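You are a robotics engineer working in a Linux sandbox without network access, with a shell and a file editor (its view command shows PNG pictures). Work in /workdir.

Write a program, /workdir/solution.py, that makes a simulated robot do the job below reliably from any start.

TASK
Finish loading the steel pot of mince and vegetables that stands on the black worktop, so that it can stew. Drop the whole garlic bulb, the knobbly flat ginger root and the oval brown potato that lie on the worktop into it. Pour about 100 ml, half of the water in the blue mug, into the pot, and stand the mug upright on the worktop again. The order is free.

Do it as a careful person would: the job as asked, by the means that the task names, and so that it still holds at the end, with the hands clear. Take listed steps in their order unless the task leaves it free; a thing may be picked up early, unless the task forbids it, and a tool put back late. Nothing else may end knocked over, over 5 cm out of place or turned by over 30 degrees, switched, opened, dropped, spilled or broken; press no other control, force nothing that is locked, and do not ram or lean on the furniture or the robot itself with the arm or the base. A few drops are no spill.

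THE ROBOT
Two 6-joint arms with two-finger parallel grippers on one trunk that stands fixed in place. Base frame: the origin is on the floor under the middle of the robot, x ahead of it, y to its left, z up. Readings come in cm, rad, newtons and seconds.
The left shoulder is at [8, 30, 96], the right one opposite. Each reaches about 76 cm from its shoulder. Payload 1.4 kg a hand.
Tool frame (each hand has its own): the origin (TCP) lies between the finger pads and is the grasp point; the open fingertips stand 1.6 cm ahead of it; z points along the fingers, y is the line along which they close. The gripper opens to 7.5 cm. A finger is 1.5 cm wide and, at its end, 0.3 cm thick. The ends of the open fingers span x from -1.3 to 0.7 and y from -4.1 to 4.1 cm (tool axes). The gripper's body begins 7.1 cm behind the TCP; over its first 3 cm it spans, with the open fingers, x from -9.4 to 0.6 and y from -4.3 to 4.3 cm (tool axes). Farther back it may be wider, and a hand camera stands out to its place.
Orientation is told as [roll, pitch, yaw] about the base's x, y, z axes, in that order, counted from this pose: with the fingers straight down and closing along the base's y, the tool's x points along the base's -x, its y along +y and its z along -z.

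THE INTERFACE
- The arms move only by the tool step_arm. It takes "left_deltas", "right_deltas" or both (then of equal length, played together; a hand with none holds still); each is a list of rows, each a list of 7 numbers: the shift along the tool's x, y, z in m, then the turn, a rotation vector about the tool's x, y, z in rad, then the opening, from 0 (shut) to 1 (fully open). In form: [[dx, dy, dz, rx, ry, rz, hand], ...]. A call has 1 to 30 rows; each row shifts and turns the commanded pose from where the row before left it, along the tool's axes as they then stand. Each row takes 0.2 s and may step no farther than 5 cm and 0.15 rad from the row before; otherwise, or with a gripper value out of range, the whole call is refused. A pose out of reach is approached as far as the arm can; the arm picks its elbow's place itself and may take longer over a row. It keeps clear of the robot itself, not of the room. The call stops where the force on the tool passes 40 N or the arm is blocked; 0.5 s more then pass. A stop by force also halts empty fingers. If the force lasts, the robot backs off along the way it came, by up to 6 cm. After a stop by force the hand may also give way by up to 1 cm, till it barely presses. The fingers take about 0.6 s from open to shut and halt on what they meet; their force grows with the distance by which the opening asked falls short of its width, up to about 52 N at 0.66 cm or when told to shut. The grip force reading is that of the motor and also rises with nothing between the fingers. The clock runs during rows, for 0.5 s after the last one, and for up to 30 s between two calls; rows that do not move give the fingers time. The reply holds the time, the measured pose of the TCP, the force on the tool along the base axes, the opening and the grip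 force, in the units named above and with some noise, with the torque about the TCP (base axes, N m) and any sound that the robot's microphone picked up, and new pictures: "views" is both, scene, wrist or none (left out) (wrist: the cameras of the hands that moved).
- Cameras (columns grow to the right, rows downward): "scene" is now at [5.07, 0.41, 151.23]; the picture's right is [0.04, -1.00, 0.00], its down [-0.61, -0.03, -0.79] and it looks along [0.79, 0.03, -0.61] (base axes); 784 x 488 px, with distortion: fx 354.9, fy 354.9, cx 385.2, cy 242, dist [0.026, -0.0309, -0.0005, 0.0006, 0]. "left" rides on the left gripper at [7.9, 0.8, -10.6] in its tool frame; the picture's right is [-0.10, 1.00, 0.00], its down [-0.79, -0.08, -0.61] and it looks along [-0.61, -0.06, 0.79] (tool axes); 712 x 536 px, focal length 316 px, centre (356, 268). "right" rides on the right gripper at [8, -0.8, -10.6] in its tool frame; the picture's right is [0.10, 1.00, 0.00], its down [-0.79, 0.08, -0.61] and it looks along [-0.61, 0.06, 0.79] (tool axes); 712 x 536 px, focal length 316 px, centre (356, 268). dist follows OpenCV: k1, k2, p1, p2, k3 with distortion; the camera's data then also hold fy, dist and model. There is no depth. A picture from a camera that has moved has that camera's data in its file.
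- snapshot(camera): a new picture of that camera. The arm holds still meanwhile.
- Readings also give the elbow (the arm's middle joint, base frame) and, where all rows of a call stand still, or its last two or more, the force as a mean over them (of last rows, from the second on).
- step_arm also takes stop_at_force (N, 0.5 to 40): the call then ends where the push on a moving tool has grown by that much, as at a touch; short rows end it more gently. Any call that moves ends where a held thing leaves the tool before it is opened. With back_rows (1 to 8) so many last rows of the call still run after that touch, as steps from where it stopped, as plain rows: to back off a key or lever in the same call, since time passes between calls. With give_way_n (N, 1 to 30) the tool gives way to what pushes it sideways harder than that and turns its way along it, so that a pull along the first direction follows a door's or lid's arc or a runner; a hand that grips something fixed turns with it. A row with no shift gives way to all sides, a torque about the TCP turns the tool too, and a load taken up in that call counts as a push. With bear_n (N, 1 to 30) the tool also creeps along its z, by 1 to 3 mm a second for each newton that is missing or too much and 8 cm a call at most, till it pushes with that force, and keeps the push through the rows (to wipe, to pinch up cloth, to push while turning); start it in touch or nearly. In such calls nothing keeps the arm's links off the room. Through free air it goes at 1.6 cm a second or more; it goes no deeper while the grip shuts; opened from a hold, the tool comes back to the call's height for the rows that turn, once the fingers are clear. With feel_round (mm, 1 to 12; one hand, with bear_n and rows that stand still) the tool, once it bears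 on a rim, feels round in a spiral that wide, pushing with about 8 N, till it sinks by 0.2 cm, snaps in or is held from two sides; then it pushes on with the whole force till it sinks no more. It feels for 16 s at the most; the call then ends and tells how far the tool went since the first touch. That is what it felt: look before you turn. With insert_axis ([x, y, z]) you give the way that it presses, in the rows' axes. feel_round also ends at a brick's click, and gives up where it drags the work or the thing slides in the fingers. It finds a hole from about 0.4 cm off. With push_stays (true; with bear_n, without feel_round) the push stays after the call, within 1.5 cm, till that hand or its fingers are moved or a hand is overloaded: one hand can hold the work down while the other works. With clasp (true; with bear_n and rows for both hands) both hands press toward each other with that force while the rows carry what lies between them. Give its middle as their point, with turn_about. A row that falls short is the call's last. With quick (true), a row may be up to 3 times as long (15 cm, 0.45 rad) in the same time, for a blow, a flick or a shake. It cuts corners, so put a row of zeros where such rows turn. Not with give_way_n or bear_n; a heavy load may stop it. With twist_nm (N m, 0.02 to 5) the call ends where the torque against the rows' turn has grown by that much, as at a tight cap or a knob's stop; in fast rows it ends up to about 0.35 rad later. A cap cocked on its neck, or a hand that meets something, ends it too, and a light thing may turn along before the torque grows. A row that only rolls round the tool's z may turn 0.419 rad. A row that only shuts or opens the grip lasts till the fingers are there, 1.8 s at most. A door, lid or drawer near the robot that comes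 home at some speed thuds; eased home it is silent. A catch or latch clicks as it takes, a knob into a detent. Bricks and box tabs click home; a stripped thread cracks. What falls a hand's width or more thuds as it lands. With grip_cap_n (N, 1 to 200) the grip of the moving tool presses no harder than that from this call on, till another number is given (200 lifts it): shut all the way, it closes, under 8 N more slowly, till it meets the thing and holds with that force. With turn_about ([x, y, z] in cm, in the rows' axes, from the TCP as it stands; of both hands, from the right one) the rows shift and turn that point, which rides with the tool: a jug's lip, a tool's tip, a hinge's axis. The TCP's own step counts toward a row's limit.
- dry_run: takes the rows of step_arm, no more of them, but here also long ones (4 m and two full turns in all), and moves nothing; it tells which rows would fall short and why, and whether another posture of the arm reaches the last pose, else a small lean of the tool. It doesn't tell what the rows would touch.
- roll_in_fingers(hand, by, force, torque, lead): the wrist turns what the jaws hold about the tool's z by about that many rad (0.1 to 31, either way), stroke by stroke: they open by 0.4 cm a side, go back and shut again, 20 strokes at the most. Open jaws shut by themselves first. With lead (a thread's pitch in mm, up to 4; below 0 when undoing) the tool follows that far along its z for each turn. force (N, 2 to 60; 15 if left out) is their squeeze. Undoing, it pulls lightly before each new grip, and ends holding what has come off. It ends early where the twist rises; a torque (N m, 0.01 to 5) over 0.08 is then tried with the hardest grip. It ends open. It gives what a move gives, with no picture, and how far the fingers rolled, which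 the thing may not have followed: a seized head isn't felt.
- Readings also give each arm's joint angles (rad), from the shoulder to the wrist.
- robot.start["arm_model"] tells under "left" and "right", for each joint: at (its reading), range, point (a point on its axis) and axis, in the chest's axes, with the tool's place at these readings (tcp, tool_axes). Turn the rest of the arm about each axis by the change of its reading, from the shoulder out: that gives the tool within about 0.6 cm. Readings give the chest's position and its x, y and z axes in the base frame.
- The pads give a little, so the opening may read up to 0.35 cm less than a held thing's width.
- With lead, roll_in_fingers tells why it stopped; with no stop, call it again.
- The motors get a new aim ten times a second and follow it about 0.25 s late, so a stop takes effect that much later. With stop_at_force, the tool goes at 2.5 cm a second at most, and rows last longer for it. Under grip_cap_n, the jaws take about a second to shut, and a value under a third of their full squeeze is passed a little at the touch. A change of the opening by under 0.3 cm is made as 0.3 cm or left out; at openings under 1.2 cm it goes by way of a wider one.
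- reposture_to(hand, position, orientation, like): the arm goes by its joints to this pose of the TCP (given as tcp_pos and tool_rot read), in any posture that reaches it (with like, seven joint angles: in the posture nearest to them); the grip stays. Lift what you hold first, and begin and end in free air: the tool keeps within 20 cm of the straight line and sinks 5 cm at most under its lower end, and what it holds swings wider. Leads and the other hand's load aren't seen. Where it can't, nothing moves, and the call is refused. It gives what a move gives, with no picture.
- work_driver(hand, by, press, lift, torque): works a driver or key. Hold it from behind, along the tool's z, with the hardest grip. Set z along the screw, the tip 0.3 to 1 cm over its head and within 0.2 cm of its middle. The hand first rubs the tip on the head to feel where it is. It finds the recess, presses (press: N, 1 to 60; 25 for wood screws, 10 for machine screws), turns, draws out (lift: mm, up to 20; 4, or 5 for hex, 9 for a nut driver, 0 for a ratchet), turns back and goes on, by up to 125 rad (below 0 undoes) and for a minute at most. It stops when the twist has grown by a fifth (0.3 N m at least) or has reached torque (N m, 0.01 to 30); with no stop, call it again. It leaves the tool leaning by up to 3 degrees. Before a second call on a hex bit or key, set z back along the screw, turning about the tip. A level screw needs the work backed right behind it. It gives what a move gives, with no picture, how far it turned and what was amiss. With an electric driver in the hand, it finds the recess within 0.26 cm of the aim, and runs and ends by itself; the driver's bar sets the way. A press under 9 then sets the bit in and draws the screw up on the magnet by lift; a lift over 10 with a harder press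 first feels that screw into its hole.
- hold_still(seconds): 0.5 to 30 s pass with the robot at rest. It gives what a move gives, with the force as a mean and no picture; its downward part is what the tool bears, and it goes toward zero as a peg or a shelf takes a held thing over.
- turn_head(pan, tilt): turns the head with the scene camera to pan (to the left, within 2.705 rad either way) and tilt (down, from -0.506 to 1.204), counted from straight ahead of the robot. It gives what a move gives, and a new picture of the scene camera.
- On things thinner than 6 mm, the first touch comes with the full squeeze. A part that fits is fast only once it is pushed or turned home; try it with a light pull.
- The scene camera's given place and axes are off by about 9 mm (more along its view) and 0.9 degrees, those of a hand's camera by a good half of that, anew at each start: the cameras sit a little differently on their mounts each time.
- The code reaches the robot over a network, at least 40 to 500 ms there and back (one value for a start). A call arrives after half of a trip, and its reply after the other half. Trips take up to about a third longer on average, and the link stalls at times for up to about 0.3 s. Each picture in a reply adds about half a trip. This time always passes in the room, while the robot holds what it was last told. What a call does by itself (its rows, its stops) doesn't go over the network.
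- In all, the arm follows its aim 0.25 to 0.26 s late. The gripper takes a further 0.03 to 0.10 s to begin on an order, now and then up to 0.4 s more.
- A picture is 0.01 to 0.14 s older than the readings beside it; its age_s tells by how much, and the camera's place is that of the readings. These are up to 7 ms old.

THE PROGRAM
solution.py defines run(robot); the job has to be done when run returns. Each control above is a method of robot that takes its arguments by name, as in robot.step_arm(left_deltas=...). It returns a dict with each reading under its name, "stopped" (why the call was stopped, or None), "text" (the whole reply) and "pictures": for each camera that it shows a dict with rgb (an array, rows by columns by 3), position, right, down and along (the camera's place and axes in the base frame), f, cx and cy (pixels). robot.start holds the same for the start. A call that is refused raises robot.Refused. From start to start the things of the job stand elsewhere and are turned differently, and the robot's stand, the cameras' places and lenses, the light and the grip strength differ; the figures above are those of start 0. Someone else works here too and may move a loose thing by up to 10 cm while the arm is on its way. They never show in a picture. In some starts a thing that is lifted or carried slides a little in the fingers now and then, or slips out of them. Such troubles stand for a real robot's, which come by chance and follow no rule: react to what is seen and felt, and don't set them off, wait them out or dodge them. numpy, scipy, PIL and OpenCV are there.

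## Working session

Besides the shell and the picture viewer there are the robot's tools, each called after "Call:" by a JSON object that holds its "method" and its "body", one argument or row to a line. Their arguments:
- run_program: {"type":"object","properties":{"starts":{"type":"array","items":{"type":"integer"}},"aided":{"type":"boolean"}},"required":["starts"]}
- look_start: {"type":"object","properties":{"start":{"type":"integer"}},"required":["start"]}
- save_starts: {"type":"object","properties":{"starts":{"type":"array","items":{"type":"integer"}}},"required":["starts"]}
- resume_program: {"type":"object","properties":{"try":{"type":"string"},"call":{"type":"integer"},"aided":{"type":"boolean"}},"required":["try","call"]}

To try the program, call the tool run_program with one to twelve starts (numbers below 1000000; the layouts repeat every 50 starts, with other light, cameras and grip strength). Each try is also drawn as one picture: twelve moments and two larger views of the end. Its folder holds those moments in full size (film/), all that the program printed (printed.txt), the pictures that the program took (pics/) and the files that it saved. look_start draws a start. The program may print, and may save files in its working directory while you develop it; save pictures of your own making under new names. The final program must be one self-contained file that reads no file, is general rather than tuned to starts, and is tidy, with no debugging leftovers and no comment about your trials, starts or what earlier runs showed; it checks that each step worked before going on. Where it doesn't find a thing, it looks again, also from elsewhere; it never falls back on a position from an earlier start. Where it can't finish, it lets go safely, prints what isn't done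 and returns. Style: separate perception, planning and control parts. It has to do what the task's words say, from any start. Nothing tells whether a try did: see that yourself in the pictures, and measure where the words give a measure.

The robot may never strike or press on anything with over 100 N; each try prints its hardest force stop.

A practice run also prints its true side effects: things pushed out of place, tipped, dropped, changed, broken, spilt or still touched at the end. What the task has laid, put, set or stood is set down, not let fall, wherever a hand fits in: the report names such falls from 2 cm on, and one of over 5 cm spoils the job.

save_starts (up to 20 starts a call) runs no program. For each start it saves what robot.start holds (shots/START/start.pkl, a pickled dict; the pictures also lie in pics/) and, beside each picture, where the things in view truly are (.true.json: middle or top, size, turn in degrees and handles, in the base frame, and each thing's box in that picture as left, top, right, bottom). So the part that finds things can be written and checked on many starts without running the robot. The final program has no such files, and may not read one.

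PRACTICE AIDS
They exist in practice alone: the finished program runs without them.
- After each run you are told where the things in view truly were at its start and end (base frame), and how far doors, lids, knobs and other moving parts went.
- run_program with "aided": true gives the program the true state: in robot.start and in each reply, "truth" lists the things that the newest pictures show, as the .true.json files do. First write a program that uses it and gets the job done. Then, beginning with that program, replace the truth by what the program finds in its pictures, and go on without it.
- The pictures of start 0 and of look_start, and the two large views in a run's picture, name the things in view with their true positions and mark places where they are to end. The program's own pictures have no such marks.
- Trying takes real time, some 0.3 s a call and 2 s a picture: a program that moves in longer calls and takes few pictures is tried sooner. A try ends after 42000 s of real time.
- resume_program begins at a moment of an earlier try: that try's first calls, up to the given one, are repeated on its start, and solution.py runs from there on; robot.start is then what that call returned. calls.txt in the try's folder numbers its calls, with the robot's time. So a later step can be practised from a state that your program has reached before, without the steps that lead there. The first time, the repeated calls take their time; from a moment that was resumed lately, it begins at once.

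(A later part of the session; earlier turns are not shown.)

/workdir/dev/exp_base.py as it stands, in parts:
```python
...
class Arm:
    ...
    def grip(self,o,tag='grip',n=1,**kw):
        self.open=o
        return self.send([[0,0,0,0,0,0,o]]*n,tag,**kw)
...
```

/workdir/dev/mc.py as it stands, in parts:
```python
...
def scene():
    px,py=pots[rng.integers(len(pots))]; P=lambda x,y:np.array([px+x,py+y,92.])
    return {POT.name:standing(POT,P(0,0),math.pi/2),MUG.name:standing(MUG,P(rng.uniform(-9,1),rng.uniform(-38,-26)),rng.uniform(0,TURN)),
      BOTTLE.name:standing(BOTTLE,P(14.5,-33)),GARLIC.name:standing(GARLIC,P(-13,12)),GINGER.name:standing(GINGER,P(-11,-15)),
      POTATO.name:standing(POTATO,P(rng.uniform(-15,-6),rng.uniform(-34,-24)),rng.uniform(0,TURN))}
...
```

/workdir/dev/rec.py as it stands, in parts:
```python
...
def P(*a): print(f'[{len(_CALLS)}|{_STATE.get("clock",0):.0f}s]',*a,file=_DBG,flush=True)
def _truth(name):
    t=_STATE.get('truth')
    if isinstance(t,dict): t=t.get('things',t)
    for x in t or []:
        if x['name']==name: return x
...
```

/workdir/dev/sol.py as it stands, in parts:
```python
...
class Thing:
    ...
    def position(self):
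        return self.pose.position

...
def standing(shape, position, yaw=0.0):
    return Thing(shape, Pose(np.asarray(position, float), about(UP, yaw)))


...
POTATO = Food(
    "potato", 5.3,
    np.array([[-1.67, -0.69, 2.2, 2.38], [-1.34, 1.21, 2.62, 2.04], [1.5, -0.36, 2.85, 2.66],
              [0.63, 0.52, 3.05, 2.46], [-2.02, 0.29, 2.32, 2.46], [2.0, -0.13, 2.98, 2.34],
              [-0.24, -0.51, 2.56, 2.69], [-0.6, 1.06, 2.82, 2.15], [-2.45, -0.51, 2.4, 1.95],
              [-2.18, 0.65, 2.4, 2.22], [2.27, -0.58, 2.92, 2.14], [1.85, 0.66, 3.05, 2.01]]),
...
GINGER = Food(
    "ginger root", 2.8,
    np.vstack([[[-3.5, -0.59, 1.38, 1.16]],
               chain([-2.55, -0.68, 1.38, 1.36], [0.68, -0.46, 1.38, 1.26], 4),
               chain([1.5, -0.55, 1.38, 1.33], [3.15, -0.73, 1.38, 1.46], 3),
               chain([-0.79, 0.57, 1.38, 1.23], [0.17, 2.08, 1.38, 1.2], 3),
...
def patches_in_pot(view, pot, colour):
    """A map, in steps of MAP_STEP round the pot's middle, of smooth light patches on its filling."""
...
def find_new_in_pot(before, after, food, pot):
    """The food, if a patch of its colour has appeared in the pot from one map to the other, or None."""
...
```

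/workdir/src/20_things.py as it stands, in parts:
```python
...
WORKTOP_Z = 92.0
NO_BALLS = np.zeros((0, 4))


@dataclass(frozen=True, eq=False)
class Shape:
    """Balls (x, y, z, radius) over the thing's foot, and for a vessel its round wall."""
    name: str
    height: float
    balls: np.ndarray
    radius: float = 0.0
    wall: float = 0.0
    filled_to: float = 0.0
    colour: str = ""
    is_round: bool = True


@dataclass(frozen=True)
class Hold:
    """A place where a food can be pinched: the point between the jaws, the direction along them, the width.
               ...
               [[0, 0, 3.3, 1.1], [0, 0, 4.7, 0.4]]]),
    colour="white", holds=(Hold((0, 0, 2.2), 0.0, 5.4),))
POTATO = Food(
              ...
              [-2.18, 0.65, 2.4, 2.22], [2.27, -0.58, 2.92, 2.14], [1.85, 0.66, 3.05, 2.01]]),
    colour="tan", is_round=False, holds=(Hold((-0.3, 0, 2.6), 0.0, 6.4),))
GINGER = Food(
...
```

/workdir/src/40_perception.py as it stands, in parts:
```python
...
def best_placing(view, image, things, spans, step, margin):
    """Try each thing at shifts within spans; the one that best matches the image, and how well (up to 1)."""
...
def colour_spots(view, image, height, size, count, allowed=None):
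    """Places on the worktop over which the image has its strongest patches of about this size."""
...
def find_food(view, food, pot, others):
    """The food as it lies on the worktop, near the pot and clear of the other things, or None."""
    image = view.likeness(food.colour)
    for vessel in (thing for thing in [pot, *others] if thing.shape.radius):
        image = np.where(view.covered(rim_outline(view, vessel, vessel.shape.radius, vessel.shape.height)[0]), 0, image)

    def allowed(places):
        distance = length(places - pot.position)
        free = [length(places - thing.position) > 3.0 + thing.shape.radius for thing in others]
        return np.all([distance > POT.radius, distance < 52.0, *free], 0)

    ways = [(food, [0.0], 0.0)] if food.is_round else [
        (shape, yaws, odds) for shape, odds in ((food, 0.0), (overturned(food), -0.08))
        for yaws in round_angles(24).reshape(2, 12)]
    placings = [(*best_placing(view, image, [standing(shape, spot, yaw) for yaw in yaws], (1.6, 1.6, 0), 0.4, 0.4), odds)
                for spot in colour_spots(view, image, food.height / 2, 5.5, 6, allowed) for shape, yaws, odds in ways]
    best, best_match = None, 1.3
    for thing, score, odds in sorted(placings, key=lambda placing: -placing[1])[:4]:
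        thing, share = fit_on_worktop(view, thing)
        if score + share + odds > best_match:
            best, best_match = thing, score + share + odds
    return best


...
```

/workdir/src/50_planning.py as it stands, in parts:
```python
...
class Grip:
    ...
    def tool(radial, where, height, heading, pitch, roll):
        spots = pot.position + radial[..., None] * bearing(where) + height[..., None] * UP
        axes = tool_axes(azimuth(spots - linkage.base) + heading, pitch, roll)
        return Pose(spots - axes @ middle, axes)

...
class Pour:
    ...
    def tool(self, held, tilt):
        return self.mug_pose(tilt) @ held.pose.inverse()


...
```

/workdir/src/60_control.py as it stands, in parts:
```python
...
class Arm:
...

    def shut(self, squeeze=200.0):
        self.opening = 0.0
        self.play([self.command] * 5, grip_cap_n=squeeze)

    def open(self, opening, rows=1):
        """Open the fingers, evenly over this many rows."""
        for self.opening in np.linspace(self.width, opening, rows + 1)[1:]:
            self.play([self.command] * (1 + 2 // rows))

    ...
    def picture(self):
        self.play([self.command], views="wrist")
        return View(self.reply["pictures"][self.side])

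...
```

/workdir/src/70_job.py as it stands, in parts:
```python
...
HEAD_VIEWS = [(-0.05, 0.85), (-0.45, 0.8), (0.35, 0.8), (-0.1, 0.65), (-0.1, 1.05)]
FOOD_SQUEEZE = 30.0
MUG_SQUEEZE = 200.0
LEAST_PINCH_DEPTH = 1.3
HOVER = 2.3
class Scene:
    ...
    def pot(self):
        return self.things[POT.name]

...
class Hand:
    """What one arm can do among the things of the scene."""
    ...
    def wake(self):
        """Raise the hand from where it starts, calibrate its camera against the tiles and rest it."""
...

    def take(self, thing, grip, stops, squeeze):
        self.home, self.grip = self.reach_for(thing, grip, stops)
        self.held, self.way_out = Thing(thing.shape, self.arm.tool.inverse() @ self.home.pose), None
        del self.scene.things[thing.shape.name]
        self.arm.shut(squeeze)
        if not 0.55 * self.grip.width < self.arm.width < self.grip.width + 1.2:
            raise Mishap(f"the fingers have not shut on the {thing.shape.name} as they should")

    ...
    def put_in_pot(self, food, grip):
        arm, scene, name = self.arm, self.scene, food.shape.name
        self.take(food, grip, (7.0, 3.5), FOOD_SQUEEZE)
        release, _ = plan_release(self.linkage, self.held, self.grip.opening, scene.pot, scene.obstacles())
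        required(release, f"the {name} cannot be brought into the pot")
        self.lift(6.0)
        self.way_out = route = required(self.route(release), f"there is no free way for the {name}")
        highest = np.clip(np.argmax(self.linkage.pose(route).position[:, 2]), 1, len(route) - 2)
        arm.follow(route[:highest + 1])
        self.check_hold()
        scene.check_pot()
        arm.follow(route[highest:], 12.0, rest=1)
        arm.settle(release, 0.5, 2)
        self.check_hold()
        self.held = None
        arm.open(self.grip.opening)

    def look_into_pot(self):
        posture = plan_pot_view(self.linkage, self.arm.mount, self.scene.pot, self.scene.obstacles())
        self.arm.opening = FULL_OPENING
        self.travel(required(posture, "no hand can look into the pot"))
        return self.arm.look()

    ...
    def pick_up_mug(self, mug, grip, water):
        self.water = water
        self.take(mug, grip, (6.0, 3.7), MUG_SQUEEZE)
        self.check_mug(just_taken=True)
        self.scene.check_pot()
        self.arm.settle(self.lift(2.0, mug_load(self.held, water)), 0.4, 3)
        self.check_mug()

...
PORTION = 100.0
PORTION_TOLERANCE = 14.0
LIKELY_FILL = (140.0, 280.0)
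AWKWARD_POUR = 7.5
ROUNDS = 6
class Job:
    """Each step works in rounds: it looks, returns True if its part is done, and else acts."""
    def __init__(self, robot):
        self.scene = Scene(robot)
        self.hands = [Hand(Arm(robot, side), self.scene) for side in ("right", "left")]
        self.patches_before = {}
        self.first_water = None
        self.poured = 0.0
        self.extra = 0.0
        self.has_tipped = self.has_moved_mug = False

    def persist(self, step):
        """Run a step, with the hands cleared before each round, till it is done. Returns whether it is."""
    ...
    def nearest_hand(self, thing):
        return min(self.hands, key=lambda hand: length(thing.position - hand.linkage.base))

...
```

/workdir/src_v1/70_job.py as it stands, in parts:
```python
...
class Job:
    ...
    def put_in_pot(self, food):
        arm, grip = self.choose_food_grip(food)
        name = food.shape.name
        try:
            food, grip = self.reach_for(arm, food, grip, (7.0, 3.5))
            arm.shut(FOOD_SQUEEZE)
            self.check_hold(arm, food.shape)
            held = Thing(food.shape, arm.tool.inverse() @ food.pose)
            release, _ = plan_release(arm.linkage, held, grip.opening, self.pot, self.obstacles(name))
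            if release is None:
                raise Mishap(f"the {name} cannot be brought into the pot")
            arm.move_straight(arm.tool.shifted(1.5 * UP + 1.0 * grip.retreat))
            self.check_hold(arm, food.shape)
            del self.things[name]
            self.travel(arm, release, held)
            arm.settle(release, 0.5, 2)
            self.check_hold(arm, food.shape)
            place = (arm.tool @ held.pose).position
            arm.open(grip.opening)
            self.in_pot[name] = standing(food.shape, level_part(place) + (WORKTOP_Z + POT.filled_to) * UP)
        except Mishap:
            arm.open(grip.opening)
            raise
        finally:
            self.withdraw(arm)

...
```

```bash
cd /workdir; python3 - <<'E'
def sub(p,*pairs):
    s=open(p).read()
    for a,b in pairs:
        assert s.count(a)==1,(p,a,s.count(a)); s=s.replace(a,b)
    open(p,'w').write(s)
sub('src/40_perception.py',('''    placings = [(*best_placing(view, image, [standing(shape, spot, yaw) for yaw in yaws], (1.6, 1.6, 0), 0.4, 0.4), odds)
                for spot in colour_spots(view, image, food.height / 2, 5.5, 6, allowed) for shape, yaws, odds in ways]
''','''    trials = [([standing(shape, spot, yaw) for yaw in yaws], odds)
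              for spot in colour_spots(view, image, food.height / 2, 5.5, 6, allowed) for shape, yaws, odds in ways]
    placings = [(*best_placing(view, image, things, (1.6, 1.6, 0), 0.4, 0.4), odds) for things, odds in trials]
'''))
sub('src/70_job.py',('''PORTION_TOLERANCE = 14.0
''','''PORTION_TOLERANCE = 14.0
CLINGING_WATER = 6.0        # stands above the lip without running off
'''),("        self.extra = 0.0\n","        self.extra = CLINGING_WATER\n"))
E
cat > dev/gin.py <<'E'
_ch=Hand.check_hold
def _chk(h):
    v=h.arm.picture(); t=_truth('ginger root')
    if h.held.shape.name=='ginger root': P('GINGER w',h.arm.width,h.grip.width,'tcp z %.1f'%h.arm.tool.position[2],t and (t['centre'],t['tilt'])); cv2.imwrite('g%03d.png'%len(_CALLS),v.rgb[60:380,190:520,::-1])
    _ch(h)
Hand.check_hold=_chk
def _run(robot):
    global FOOD_SQUEEZE
    job=Job(robot)
    for h in job.hands: h.wake()
    job.persist(partial(job.load_food,POTATO))
    FOOD_SQUEEZE=200.0
    job.persist(partial(job.load_food,GINGER))
E
python3 dev/build.py rec gin
```

```text
(no output)
```

Call:
{"method": "run_program", "body": {
  "starts": [110,105,50,54],
  "aided": true
}}

```text
start 110: the program ran to its end; ended at 105 s after 45 calls; force stops 0; side effects: none; picture: runs/019_start110/film.png
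truly, at the start (base frame, cm): garlic bulb middle [40.7, 17.0, 94.6], turned -90.0 degrees; steel pot middle [53.7, 5.0, 97.3], turned -90.0 degrees; ginger root middle [42.7, -10.0, 93.4], turned 0.0 degrees; potato middle [41.2, -20.0, 94.6], turned 0.0 degrees; mug middle [54.1, -29.5, 96.7], turned 1.0 degrees; black worktop top [74.0, -56.0, 92.0], turned -90.0 degrees; front right burner knob middle [47.3, 33.0, 82.8], turned to 0.0 degrees (shut 0.0, open 170.0); wooden spoon middle [51.8, -43.0, 92.6], turned 0.0 degrees; oven temperature knob middle [47.3, 61.8, 82.8], turned to 0.0 degrees (shut 0.0, open 270.0); medium burner cap middle [64.2, 43.1, 91.9], turned -90.0 degrees; garlic paste jar middle [54.0, -60.0, 97.1], turned -90.0 degrees; sunflower oil bottle middle [68.2, -28.0, 105.6], turned -120.0 degrees; jar lid middle [54.0, -60.0, 102.0], turned -90.0 degrees; left pan cupboard door middle [42.9, -44.1, 51.6], turned to 0.0 degrees (shut 0.0, open 108.0); onion bowl middle [71.2, -40.5, 95.7], turned -90.0 degrees; teaspoon middle [70.2, -20.0, 92.7], turned -10.0 degrees
truly, at the end (base frame, cm): garlic bulb middle [40.7, 17.0, 94.6], turned -90.0 degrees; steel pot middle [53.7, 5.0, 97.3], turned -90.0 degrees; ginger root middle [55.6, 12.2, 97.4], turned -14.0 degrees; potato middle [50.3, 4.7, 97.3], turned 40.0 degrees; mug middle [54.1, -29.5, 96.7], turned 1.0 degrees; black worktop top [74.0, -56.0, 92.0], turned -90.0 degrees; wooden spoon middle [51.8, -43.0, 92.6], turned 0.0 degrees; jar lid middle [54.0, -60.0, 102.0], turned -90.0 degrees; back right burner knob middle [47.3, 40.5, 82.8], turned to 0.0 degrees (shut 0.0, open 170.0); garlic paste jar middle [54.0, -60.0, 97.1], turned -90.0 degrees; front right burner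 knob middle [47.3, 33.0, 82.8], turned to 0.0 degrees (shut 0.0, open 170.0); oven temperature knob middle [47.3, 61.8, 82.8], turned to 0.0 degrees (shut 0.0, open 270.0); medium burner cap middle [64.2, 43.1, 91.9], turned -90.0 degrees; sunflower oil bottle middle [68.2, -28.0, 105.6], turned -120.0 degrees; lid middle [68.2, -28.0, 118.7], turned -120.0 degrees
truly, parts that move: front right burner knob turns from 0 (shut) to 170 (open) degrees: 0 at the start, 0 to 0 on the way, 0 at the end; oven temperature knob turns from 0 (shut) to 270 (open) degrees: 0 at the start, 0 to 0 on the way, 0 at the end; left pan cupboard door turns from 0 (shut) to 108 (open) degrees: 0 at the start, 0 to 0 on the way, 0 at the end; back right burner knob turns from 0 (shut) to 170 (open) degrees: 0 at the start, 0 to 0 on the way, 0 at the end; top drawer slides from 0 (shut) to 475 (open) mm: 0 at the start, 0 to 0 on the way, 0 at the end; second drawer slides from 0 (shut) to 475 (open) mm: 0 at the start, 0 to 0 on the way, 0 at the end
[ WARN:0@140.998] global loadsave.cpp:1063 imwrite_ Unsupported depth image for selected encoder is fallbacked to CV_8U.

start 105: the program ran to its end; ended at 114 s after 49 calls; force stops 0; side effects: none; picture: runs/019_start105/film.png
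truly, at the start (base frame, cm): garlic bulb middle [38.0, 15.9, 94.6], turned -90.0 degrees; steel pot middle [51.0, 3.9, 97.3], turned -90.0 degrees; ginger root middle [40.0, -11.1, 93.4], turned 0.0 degrees; potato middle [38.3, -23.0, 94.6], turned 90.0 degrees; mug middle [51.6, -25.5, 96.7], turned 7.0 degrees; black worktop top [69.0, -56.0, 92.0], turned -90.0 degrees; front right burner knob middle [42.3, 33.0, 82.8], turned to 0.0 degrees (shut 0.0, open 170.0); back right burner knob middle [42.3, 40.5, 82.8], turned to 0.0 degrees (shut 0.0, open 170.0); jar lid middle [49.0, -60.0, 102.0], turned -90.0 degrees; wooden spoon middle [49.1, -44.1, 92.6], turned 0.0 degrees; garlic paste jar middle [49.0, -60.0, 97.1], turned -90.0 degrees; medium burner cap middle [59.2, 43.1, 91.9], turned -90.0 degrees; oven temperature knob middle [42.3, 61.8, 82.8], turned to 0.0 degrees (shut 0.0, open 270.0); pan support middle [71.5, 42.8, 91.8], turned -90.0 degrees; sunflower oil bottle middle [65.5, -29.1, 105.6], turned -120.0 degrees
truly, at the end (base frame, cm): garlic bulb middle [38.0, 15.9, 94.6], turned -90.0 degrees; steel pot middle [51.0, 3.9, 97.3], turned -90.0 degrees; ginger root middle [53.5, 6.8, 97.5], turned -46.0 degrees; potato middle [46.6, 2.5, 97.2], turned 35.0 degrees; mug middle [51.6, -25.5, 96.7], turned 7.0 degrees; black worktop top [69.0, -56.0, 92.0], turned -90.0 degrees; jar lid middle [49.0, -60.0, 102.0], turned -90.0 degrees; wooden spoon middle [49.1, -44.1, 92.6], turned 0.0 degrees; garlic paste jar middle [49.0, -60.0, 97.1], turned -90.0 degrees; back right burner knob middle [42.3, 40.5, 82.8], turned to 0.0 degrees (shut 0.0, open 170.0); front right burner knob middle [42.3, 33.0, 82.8], turned to 0.0 degrees (shut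 0.0, open 170.0); medium burner cap middle [59.2, 43.1, 91.9], turned -90.0 degrees; oven temperature knob middle [42.3, 61.8, 82.8], turned to 0.0 degrees (shut 0.0, open 270.0); sunflower oil bottle middle [65.5, -29.1, 105.6], turned -120.0 degrees; lid middle [65.5, -29.1, 118.7], turned -120.0 degrees; onion bowl middle [68.5, -41.6, 95.7], turned -90.0 degrees
truly, parts that move: front right burner knob turns from 0 (shut) to 170 (open) degrees: 0 at the start, 0 to 0 on the way, 0 at the end; back right burner knob turns from 0 (shut) to 170 (open) degrees: 0 at the start, 0 to 0 on the way, 0 at the end; oven temperature knob turns from 0 (shut) to 270 (open) degrees: 0 at the start, 0 to 0 on the way, 0 at the end; top drawer slides from 0 (shut) to 475 (open) mm: 0 at the start, 0 to 0 on the way, 0 at the end; second drawer slides from 0 (shut) to 475 (open) mm: 0 at the start, 0 to 0 on the way, 0 at the end
[ WARN:0@160.945] global loadsave.cpp:1063 imwrite_ Unsupported depth image for selected encoder is fallbacked to CV_8U.

start 50: the program ran to its end; ended at 175 s after 68 calls; force stops 0; side effects: none; picture: runs/019_start50/film.png
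truly, at the start (base frame, cm): garlic bulb middle [50.9, 22.0, 94.6], turned -90.0 degrees; steel pot middle [63.9, 10.0, 97.3], turned -90.0 degrees; ginger root middle [52.9, -5.0, 93.4], turned 0.0 degrees; potato middle [51.4, -15.0, 94.6], turned 0.0 degrees; mug middle [64.9, -16.5, 96.7], turned -96.0 degrees; black worktop top [84.0, -51.0, 92.0], turned -90.0 degrees; wooden spoon middle [62.0, -38.0, 92.6], turned 0.0 degrees; front right burner knob middle [57.3, 38.0, 82.8], turned to 0.0 degrees (shut 0.0, open 170.0); garlic paste jar middle [64.0, -55.0, 97.1], turned -90.0 degrees; jar lid middle [64.0, -55.0, 102.0], turned -90.0 degrees; left pan cupboard door middle [52.9, -39.1, 51.6], turned to 0.0 degrees (shut 0.0, open 108.0); sunflower oil bottle middle [78.4, -23.0, 105.6], turned -120.0 degrees; onion bowl middle [81.4, -35.5, 95.7], turned -90.0 degrees
truly, at the end (base frame, cm): garlic bulb middle [50.9, 22.0, 94.6], turned -90.0 degrees; steel pot middle [63.9, 10.0, 97.3], turned -90.0 degrees; ginger root middle [62.1, 4.4, 97.8], turned 26.0 degrees; potato middle [61.7, 9.4, 97.1], turned 42.0 degrees; mug middle [64.9, -16.5, 96.7], turned -96.0 degrees; black worktop top [84.0, -51.0, 92.0], turned -90.0 degrees; jar lid middle [64.0, -55.0, 102.0], turned -90.0 degrees; wooden spoon middle [62.0, -38.0, 92.6], turned 0.0 degrees; garlic paste jar middle [64.0, -55.0, 97.1], turned -90.0 degrees; back right burner knob middle [57.3, 45.5, 82.8], turned to 0.0 degrees (shut 0.0, open 170.0); front right burner knob middle [57.3, 38.0, 82.8], turned to 0.0 degrees (shut 0.0, open 170.0)
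truly, parts that move: front right burner knob turns from 0 (shut) to 170 (open) degrees: 0 at the start, 0 to 0 on the way, 0 at the end; left pan cupboard door turns from 0 (shut) to 108 (open) degrees: 0 at the start, 0 to 0 on the way, 0 at the end; back right burner knob turns from 0 (shut) to 170 (open) degrees: 0 at the start, 0 to 0 on the way, 0 at the end; top drawer slides from 0 (shut) to 475 (open) mm: 0 at the start, 0 to 0 on the way, 0 at the end; second drawer slides from 0 (shut) to 475 (open) mm: 0 at the start, 0 to 0 on the way, 0 at the end
Looking again: the potato is 2.3 cm from where it was.
Looking again: the ginger root is 1.8 cm from where it was.
Looking again: the ginger root is not where it was.
[ WARN:0@257.125] global loadsave.cpp:1063 imwrite_ Unsupported depth image for selected encoder is fallbacked to CV_8U.

start 54: the program ran to its end; ended at 121 s after 48 calls; force stops 0; side effects: none; picture: runs/019_start54/film.png
truly, at the start (base frame, cm): garlic bulb middle [43.0, 22.0, 94.6], turned -90.0 degrees; steel pot middle [56.0, 10.0, 97.3], turned -90.0 degrees; ginger root middle [45.0, -5.0, 93.4], turned 0.0 degrees; potato middle [42.0, -21.2, 94.6], turned 18.0 degrees; mug middle [55.3, -25.2, 96.7], turned 166.0 degrees; black worktop top [74.0, -51.0, 92.0], turned -90.0 degrees; back right burner knob middle [47.3, 45.5, 82.8], turned to 0.0 degrees (shut 0.0, open 170.0); wooden spoon middle [54.1, -38.0, 92.6], turned 0.0 degrees; garlic paste jar middle [54.0, -55.0, 97.1], turned -90.0 degrees; jar lid middle [54.0, -55.0, 102.0], turned -90.0 degrees; medium burner cap middle [64.2, 48.1, 91.9], turned -90.0 degrees; left pan cupboard door middle [42.9, -39.1, 51.6], turned to 0.0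 degrees (shut 0.0, open 108.0); top drawer middle [62.7, 3.0, 78.9], slid to 0.0 (shut 0.0, open 47.5); onion bowl middle [73.5, -35.5, 95.7], turned -90.0 degrees
truly, at the end (base frame, cm): garlic bulb middle [43.0, 22.0, 94.6], turned -90.0 degrees; steel pot middle [56.0, 10.0, 97.3], turned -90.0 degrees; ginger root middle [57.7, 14.0, 97.6], turned -40.0 degrees; potato middle [53.0, 7.8, 97.3], turned 49.0 degrees; mug middle [55.3, -25.2, 96.7], turned 166.0 degrees; black worktop top [74.0, -51.0, 92.0], turned -90.0 degrees; jar lid middle [54.0, -55.0, 102.0], turned -90.0 degrees; garlic paste jar middle [54.0, -55.0, 97.1], turned -90.0 degrees; wooden spoon middle [54.1, -38.0, 92.6], turned 0.0 degrees; front right burner knob middle [47.3, 38.0, 82.8], turned to 0.0 degrees (shut 0.0, open 170.0); back right burner knob middle [47.3, 45.5, 82.8], turned to 0.0 degrees (shut 0.0, open 170.0); medium burner cap middle [64.2, 48.1, 91.9], turned -90.0 degrees; oven temperature knob middle [47.3, 66.8, 82.8], turned to 0.0 degrees (shut 0.0, open 270.0)
truly, parts that move: back right burner knob turns from 0 (shut) to 170 (open) degrees: 0 at the start, 0 to 0 on the way, 0 at the end; left pan cupboard door turns from 0 (shut) to 108 (open) degrees: 0 at the start, 0 to 0 on the way, 0 at the end; top drawer slides from 0 (shut) to 475 (open) mm: 0 at the start, 0 to 0 on the way, 0 at the end; front right burner knob turns from 0 (shut) to 170 (open) degrees: 0 at the start, 0 to 0 on the way, 0 at the end; oven temperature knob turns from 0 (shut) to 270 (open) degrees: 0 at the start, 0 to 0 on the way, 0 at the end; second drawer slides from 0 (shut) to 475 (open) mm: 0 at the start, 0 to 0 on the way, 0 at the end
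[ WARN:0@160.831] global loadsave.cpp:1063 imwrite_ Unsupported depth image for selected encoder is fallbacked to CV_8U.
```

```bash
cd /workdir; for s in 110 105 50 54; do echo == $s; grep 'GINGER\|shut\|reached ging\|MISHAP' runs/019_start$s/dbg.txt | cut -c1-150; done; sed -n '/ginger root is 1.8/,/ginger root is not where/p' runs/019_start50/dbg.txt | cut -c1-220; ls runs/019_start50/pics | tr '\n' ' '
```

```text
== 110
[17|41s] shut 6.36 26.0
[34|81s] reached ginger root left q [-57.3  42.1  60.1  52.7  32.1  48.8] cost 2.48 width 2.7 pitch 40.0
[35|83s] shut 2.18 54.0
[37|86s] GINGER w 2.18 2.7 tcp z 95.4 ([42.2, -9.6, 94.9], 1)
[39|90s] GINGER w 2.16 2.7 tcp z 113.4 ([48.0, -7.0, 114.0], 13)
[42|97s] GINGER w 2.16 2.7 tcp z 99.0 ([55.9, 12.0, 98.0], 16)
== 105
[18|44s] shut 6.31 26.9
[38|89s] reached ginger root left q [-61.2  41.4  61.1  55.1  33.5  53.1] cost 2.5 width 2.7 pitch 40.0
[39|90s] shut 2.23 55.0
[41|94s] GINGER w 2.23 2.7 tcp z 95.3 ([39.5, -10.8, 94.9], 2)
[43|99s] GINGER w 2.23 2.7 tcp z 113.7 ([45.9, -8.4, 114.3], 10)
[46|105s] GINGER w 2.21 2.7 tcp z 98.4 ([53.9, 7.1, 97.9], 11)
== 50
[13|36s] MISHAP the potato is 2.3 cm from where it was
[24|62s] shut 6.37 30.1
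[40|102s] MISHAP the ginger root is 1.8 cm from where it was
[49|126s] MISHAP the ginger root is not where it was
[57|148s] reached ginger root right q [ 21.4  36.4  67.5  47.5  -9.  -15.4] cost 0.81 width 6.6 pitch 30.0
[58|150s] shut 6.47 52.0
[60|154s] GINGER w 6.47 6.6 tcp z 95.0 ([54.2, -13.2, 94.6], 2)
[62|159s] GINGER w 6.47 6.6 tcp z 110.5 ([56.1, 0.8, 110.0], 26)
[65|164s] GINGER w 6.47 6.6 tcp z 101.6 ([60.6, 6.5, 101.1], 28)
== 54
[17|44s] shut 6.38 27.3
[37|93s] reached ginger root left q [-51.5  33.2  75.8  42.7  29.5  42.3] cost 2.46 width 2.7 pitch 40.0
[38|96s] shut 2.22 54.8
[40|100s] GINGER w 2.21 2.7 tcp z 94.9 ([44.3, -4.9, 94.5], 4)
[42|105s] GINGER w 2.19 2.7 tcp z 116.2 ([49.7, 2.6, 116.7], 11)
[45|112s] GINGER w 2.19 2.7 tcp z 98.4 ([57.9, 13.9, 97.9], 11)
[40|102s] MISHAP the ginger root is 1.8 cm from where it was
[41|109s]   go l [ 26.9  41.9 111.1] err [-0.11 -0.05  0.08] dq [ 0.  -0.1 -0.1  0.3 -0.  -0.2] lead [0. 0. 0. 0. 0. 0.] w 5.1
[42|110s] patch ginger root 0.0
[42|110s] survey {'pot': (64.9, 9.5, 90), 'mug': (66.0, -15.6, -99), 'oil bo': (77.9, -22.5, 0), 'ginger': (53.3, -5.7, 0), 'garlic': (51.0, 21.5, 0)} in pot {'potato': (63.5, 9.4)}
[43|118s]   go r [ 45.9  -6.3 100. ] err [0.14 0.06 0.44] dq [-0.2 -0.3 -0.3 -0.1  0.5  0. ] lead [-0.  -0.1 -0.1 -0.2  0.  -0. ] w 5.1
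[44|119s]   learn r rot [-0.6  0.8  0.2] sd [0.3 0.3 0.3] off [-0.3  0.7  0.4  2.1  1.1  1.2] base [ 1.34 -1.07 -0.09]
[44|119s]   learn r pos [ 0.61  0.03 -0.02] off [-0.4  0.7  0.4  2.1  1.1  1.3] base [ 1.6  -1.   -0.16]
[45|121s]   go r [47.6 -6.3 97.1] err [0.12 0.01 0.38] dq [-0.1 -0.4 -0.1 -0.2 -0.1  0.1] lead [-0.  -0.1 -0.1 -0.2  0.  -0. ] w 5.1
[46|122s]   go r [47.4 -6.4 96.3] err [-0.07 -0.12 -0.33] dq [-0.   0.1  0.5 -0.2 -0.1  0. ] lead [ 0.   0.2 -0.  -0.1  0.1 -0.1] w 5.1
[47|124s]   go r [47.4 -6.4 96.4] err [-0.06 -0.11 -0.3 ] dq [-0.1  0.   0.6 -0.3  0.   0.1] lead [ 0.1  0.1 -0.4  0.1  0.1 -0.1] w 5.1
[48|125s]   go r [47.6 -6.3 96.7] err [0.14 0.   0.06] dq [-0.1  0.2 -0.3  0.  -0.1  0. ] lead [ 0.1  0.1 -0.8  0.3  0.1 -0.2] w 5.1
[49|126s]   learn r rot [-0.5 -0.5 -0. ] sd [0.3 0.3 0.3] off [-0.4  0.7  0.3  2.1  0.7  1.5] base [ 1.57 -0.95 -0.2 ]
[49|126s] MISHAP the ginger root is not where it was
000_left.json 000_left.png 000_right.json 000_right.png 000_scene.json 000_scene.png 005_right.json 005_right.png 012_left.json 012_left.png 015_scene.json 015_scene.png 018_right.json 018_right.png 021_scene.json 021_scene.png 024_right.json 024_right.png 026_right.json 026_right.png 035_right.json 035_right.png 038_right.json 038_right.png 039_scene.json 039_scene.png 044_right.json 044_right.png 049_scene.json 049_scene.png 050_scene.json 050_scene.png 053_left.json 053_left.png 056_scene.json 056_scene.png 059_right.json 059_right.png 065_right.json 065_right.png 067_scene.json 067_scene.png 070_right.json 070_right.png 073_right.json 073_right.png 078_right.json 078_right.png 081_right.json 081_right.png 082_scene.json 082_scene.png 084_right.json 084_right.png 088_scene.json 088_scene.png 
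```

```bash
cd /workdir; cat > dev/ed.py <<'E'
def sub(p,*pairs):
    s=open('/workdir/src/'+p).read()
    for a,b in pairs:
        assert s.count(a)==1,(p,a,s.count(a)); s=s.replace(a,b)
    open('/workdir/src/'+p,'w').write(s)
E
python3 - <<'E'
import sys; sys.path.insert(0,'dev')
from ed import sub
sub('20_things.py',('''NO_BALLS = np.zeros((0, 4))
''','''NO_BALLS = np.zeros((0, 4))
GENTLE_SQUEEZE, FULL_SQUEEZE = 30.0, 200.0
'''),('''    is_round: bool = True
''','''    is_round: bool = True
    squeeze: float = FULL_SQUEEZE
'''),('''colour="white", holds''','''colour="white", squeeze=GENTLE_SQUEEZE, holds'''),
('''is_round=False, holds=(Hold((-0.3''','''is_round=False, squeeze=GENTLE_SQUEEZE, holds=(Hold((-0.3'''))
sub('60_control.py',('def shut(self, squeeze=200.0):','def shut(self, squeeze):'))
sub('70_job.py',('''FOOD_SQUEEZE = 30.0
MUG_SQUEEZE = 200.0
''',''),('def take(self, thing, grip, stops, squeeze):','def take(self, thing, grip, stops):'),('self.arm.shut(squeeze)','self.arm.shut(thing.shape.squeeze)'),
('(7.0, 3.5), FOOD_SQUEEZE)','(7.0, 3.5))'),('(6.0, 3.7), MUG_SQUEEZE)','(6.0, 3.7))'))
E
cat > dev/potlook.py <<'E'
_lf=Job.load_food
def _load(j,food):
    r=_lf(j,food)
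    if r and food is GINGER:
        v=j.nearest_hand(j.scene.pot).look_into_pot(); cv2.imwrite('pot.png',v.rgb[:,:,::-1].astype(np.uint8))
        m=patches_in_pot(v,j.scene.pot,food.colour); s=find_new_in_pot(j.patches_before[food.name],m,food,j.scene.pot)
        cv2.imwrite('potmap.png',np.dstack([j.patches_before[food.name],m,m]).astype(np.uint8)*255)
        P('POTLOOK',s and s.position,j.scene.in_pot[food.name].position,_truth('ginger root'),v.eye-j.scene.pot.position)
    return r
Job.load_food=_load
E
python3 dev/build.py rec potlook
```

```text
(no output)
```

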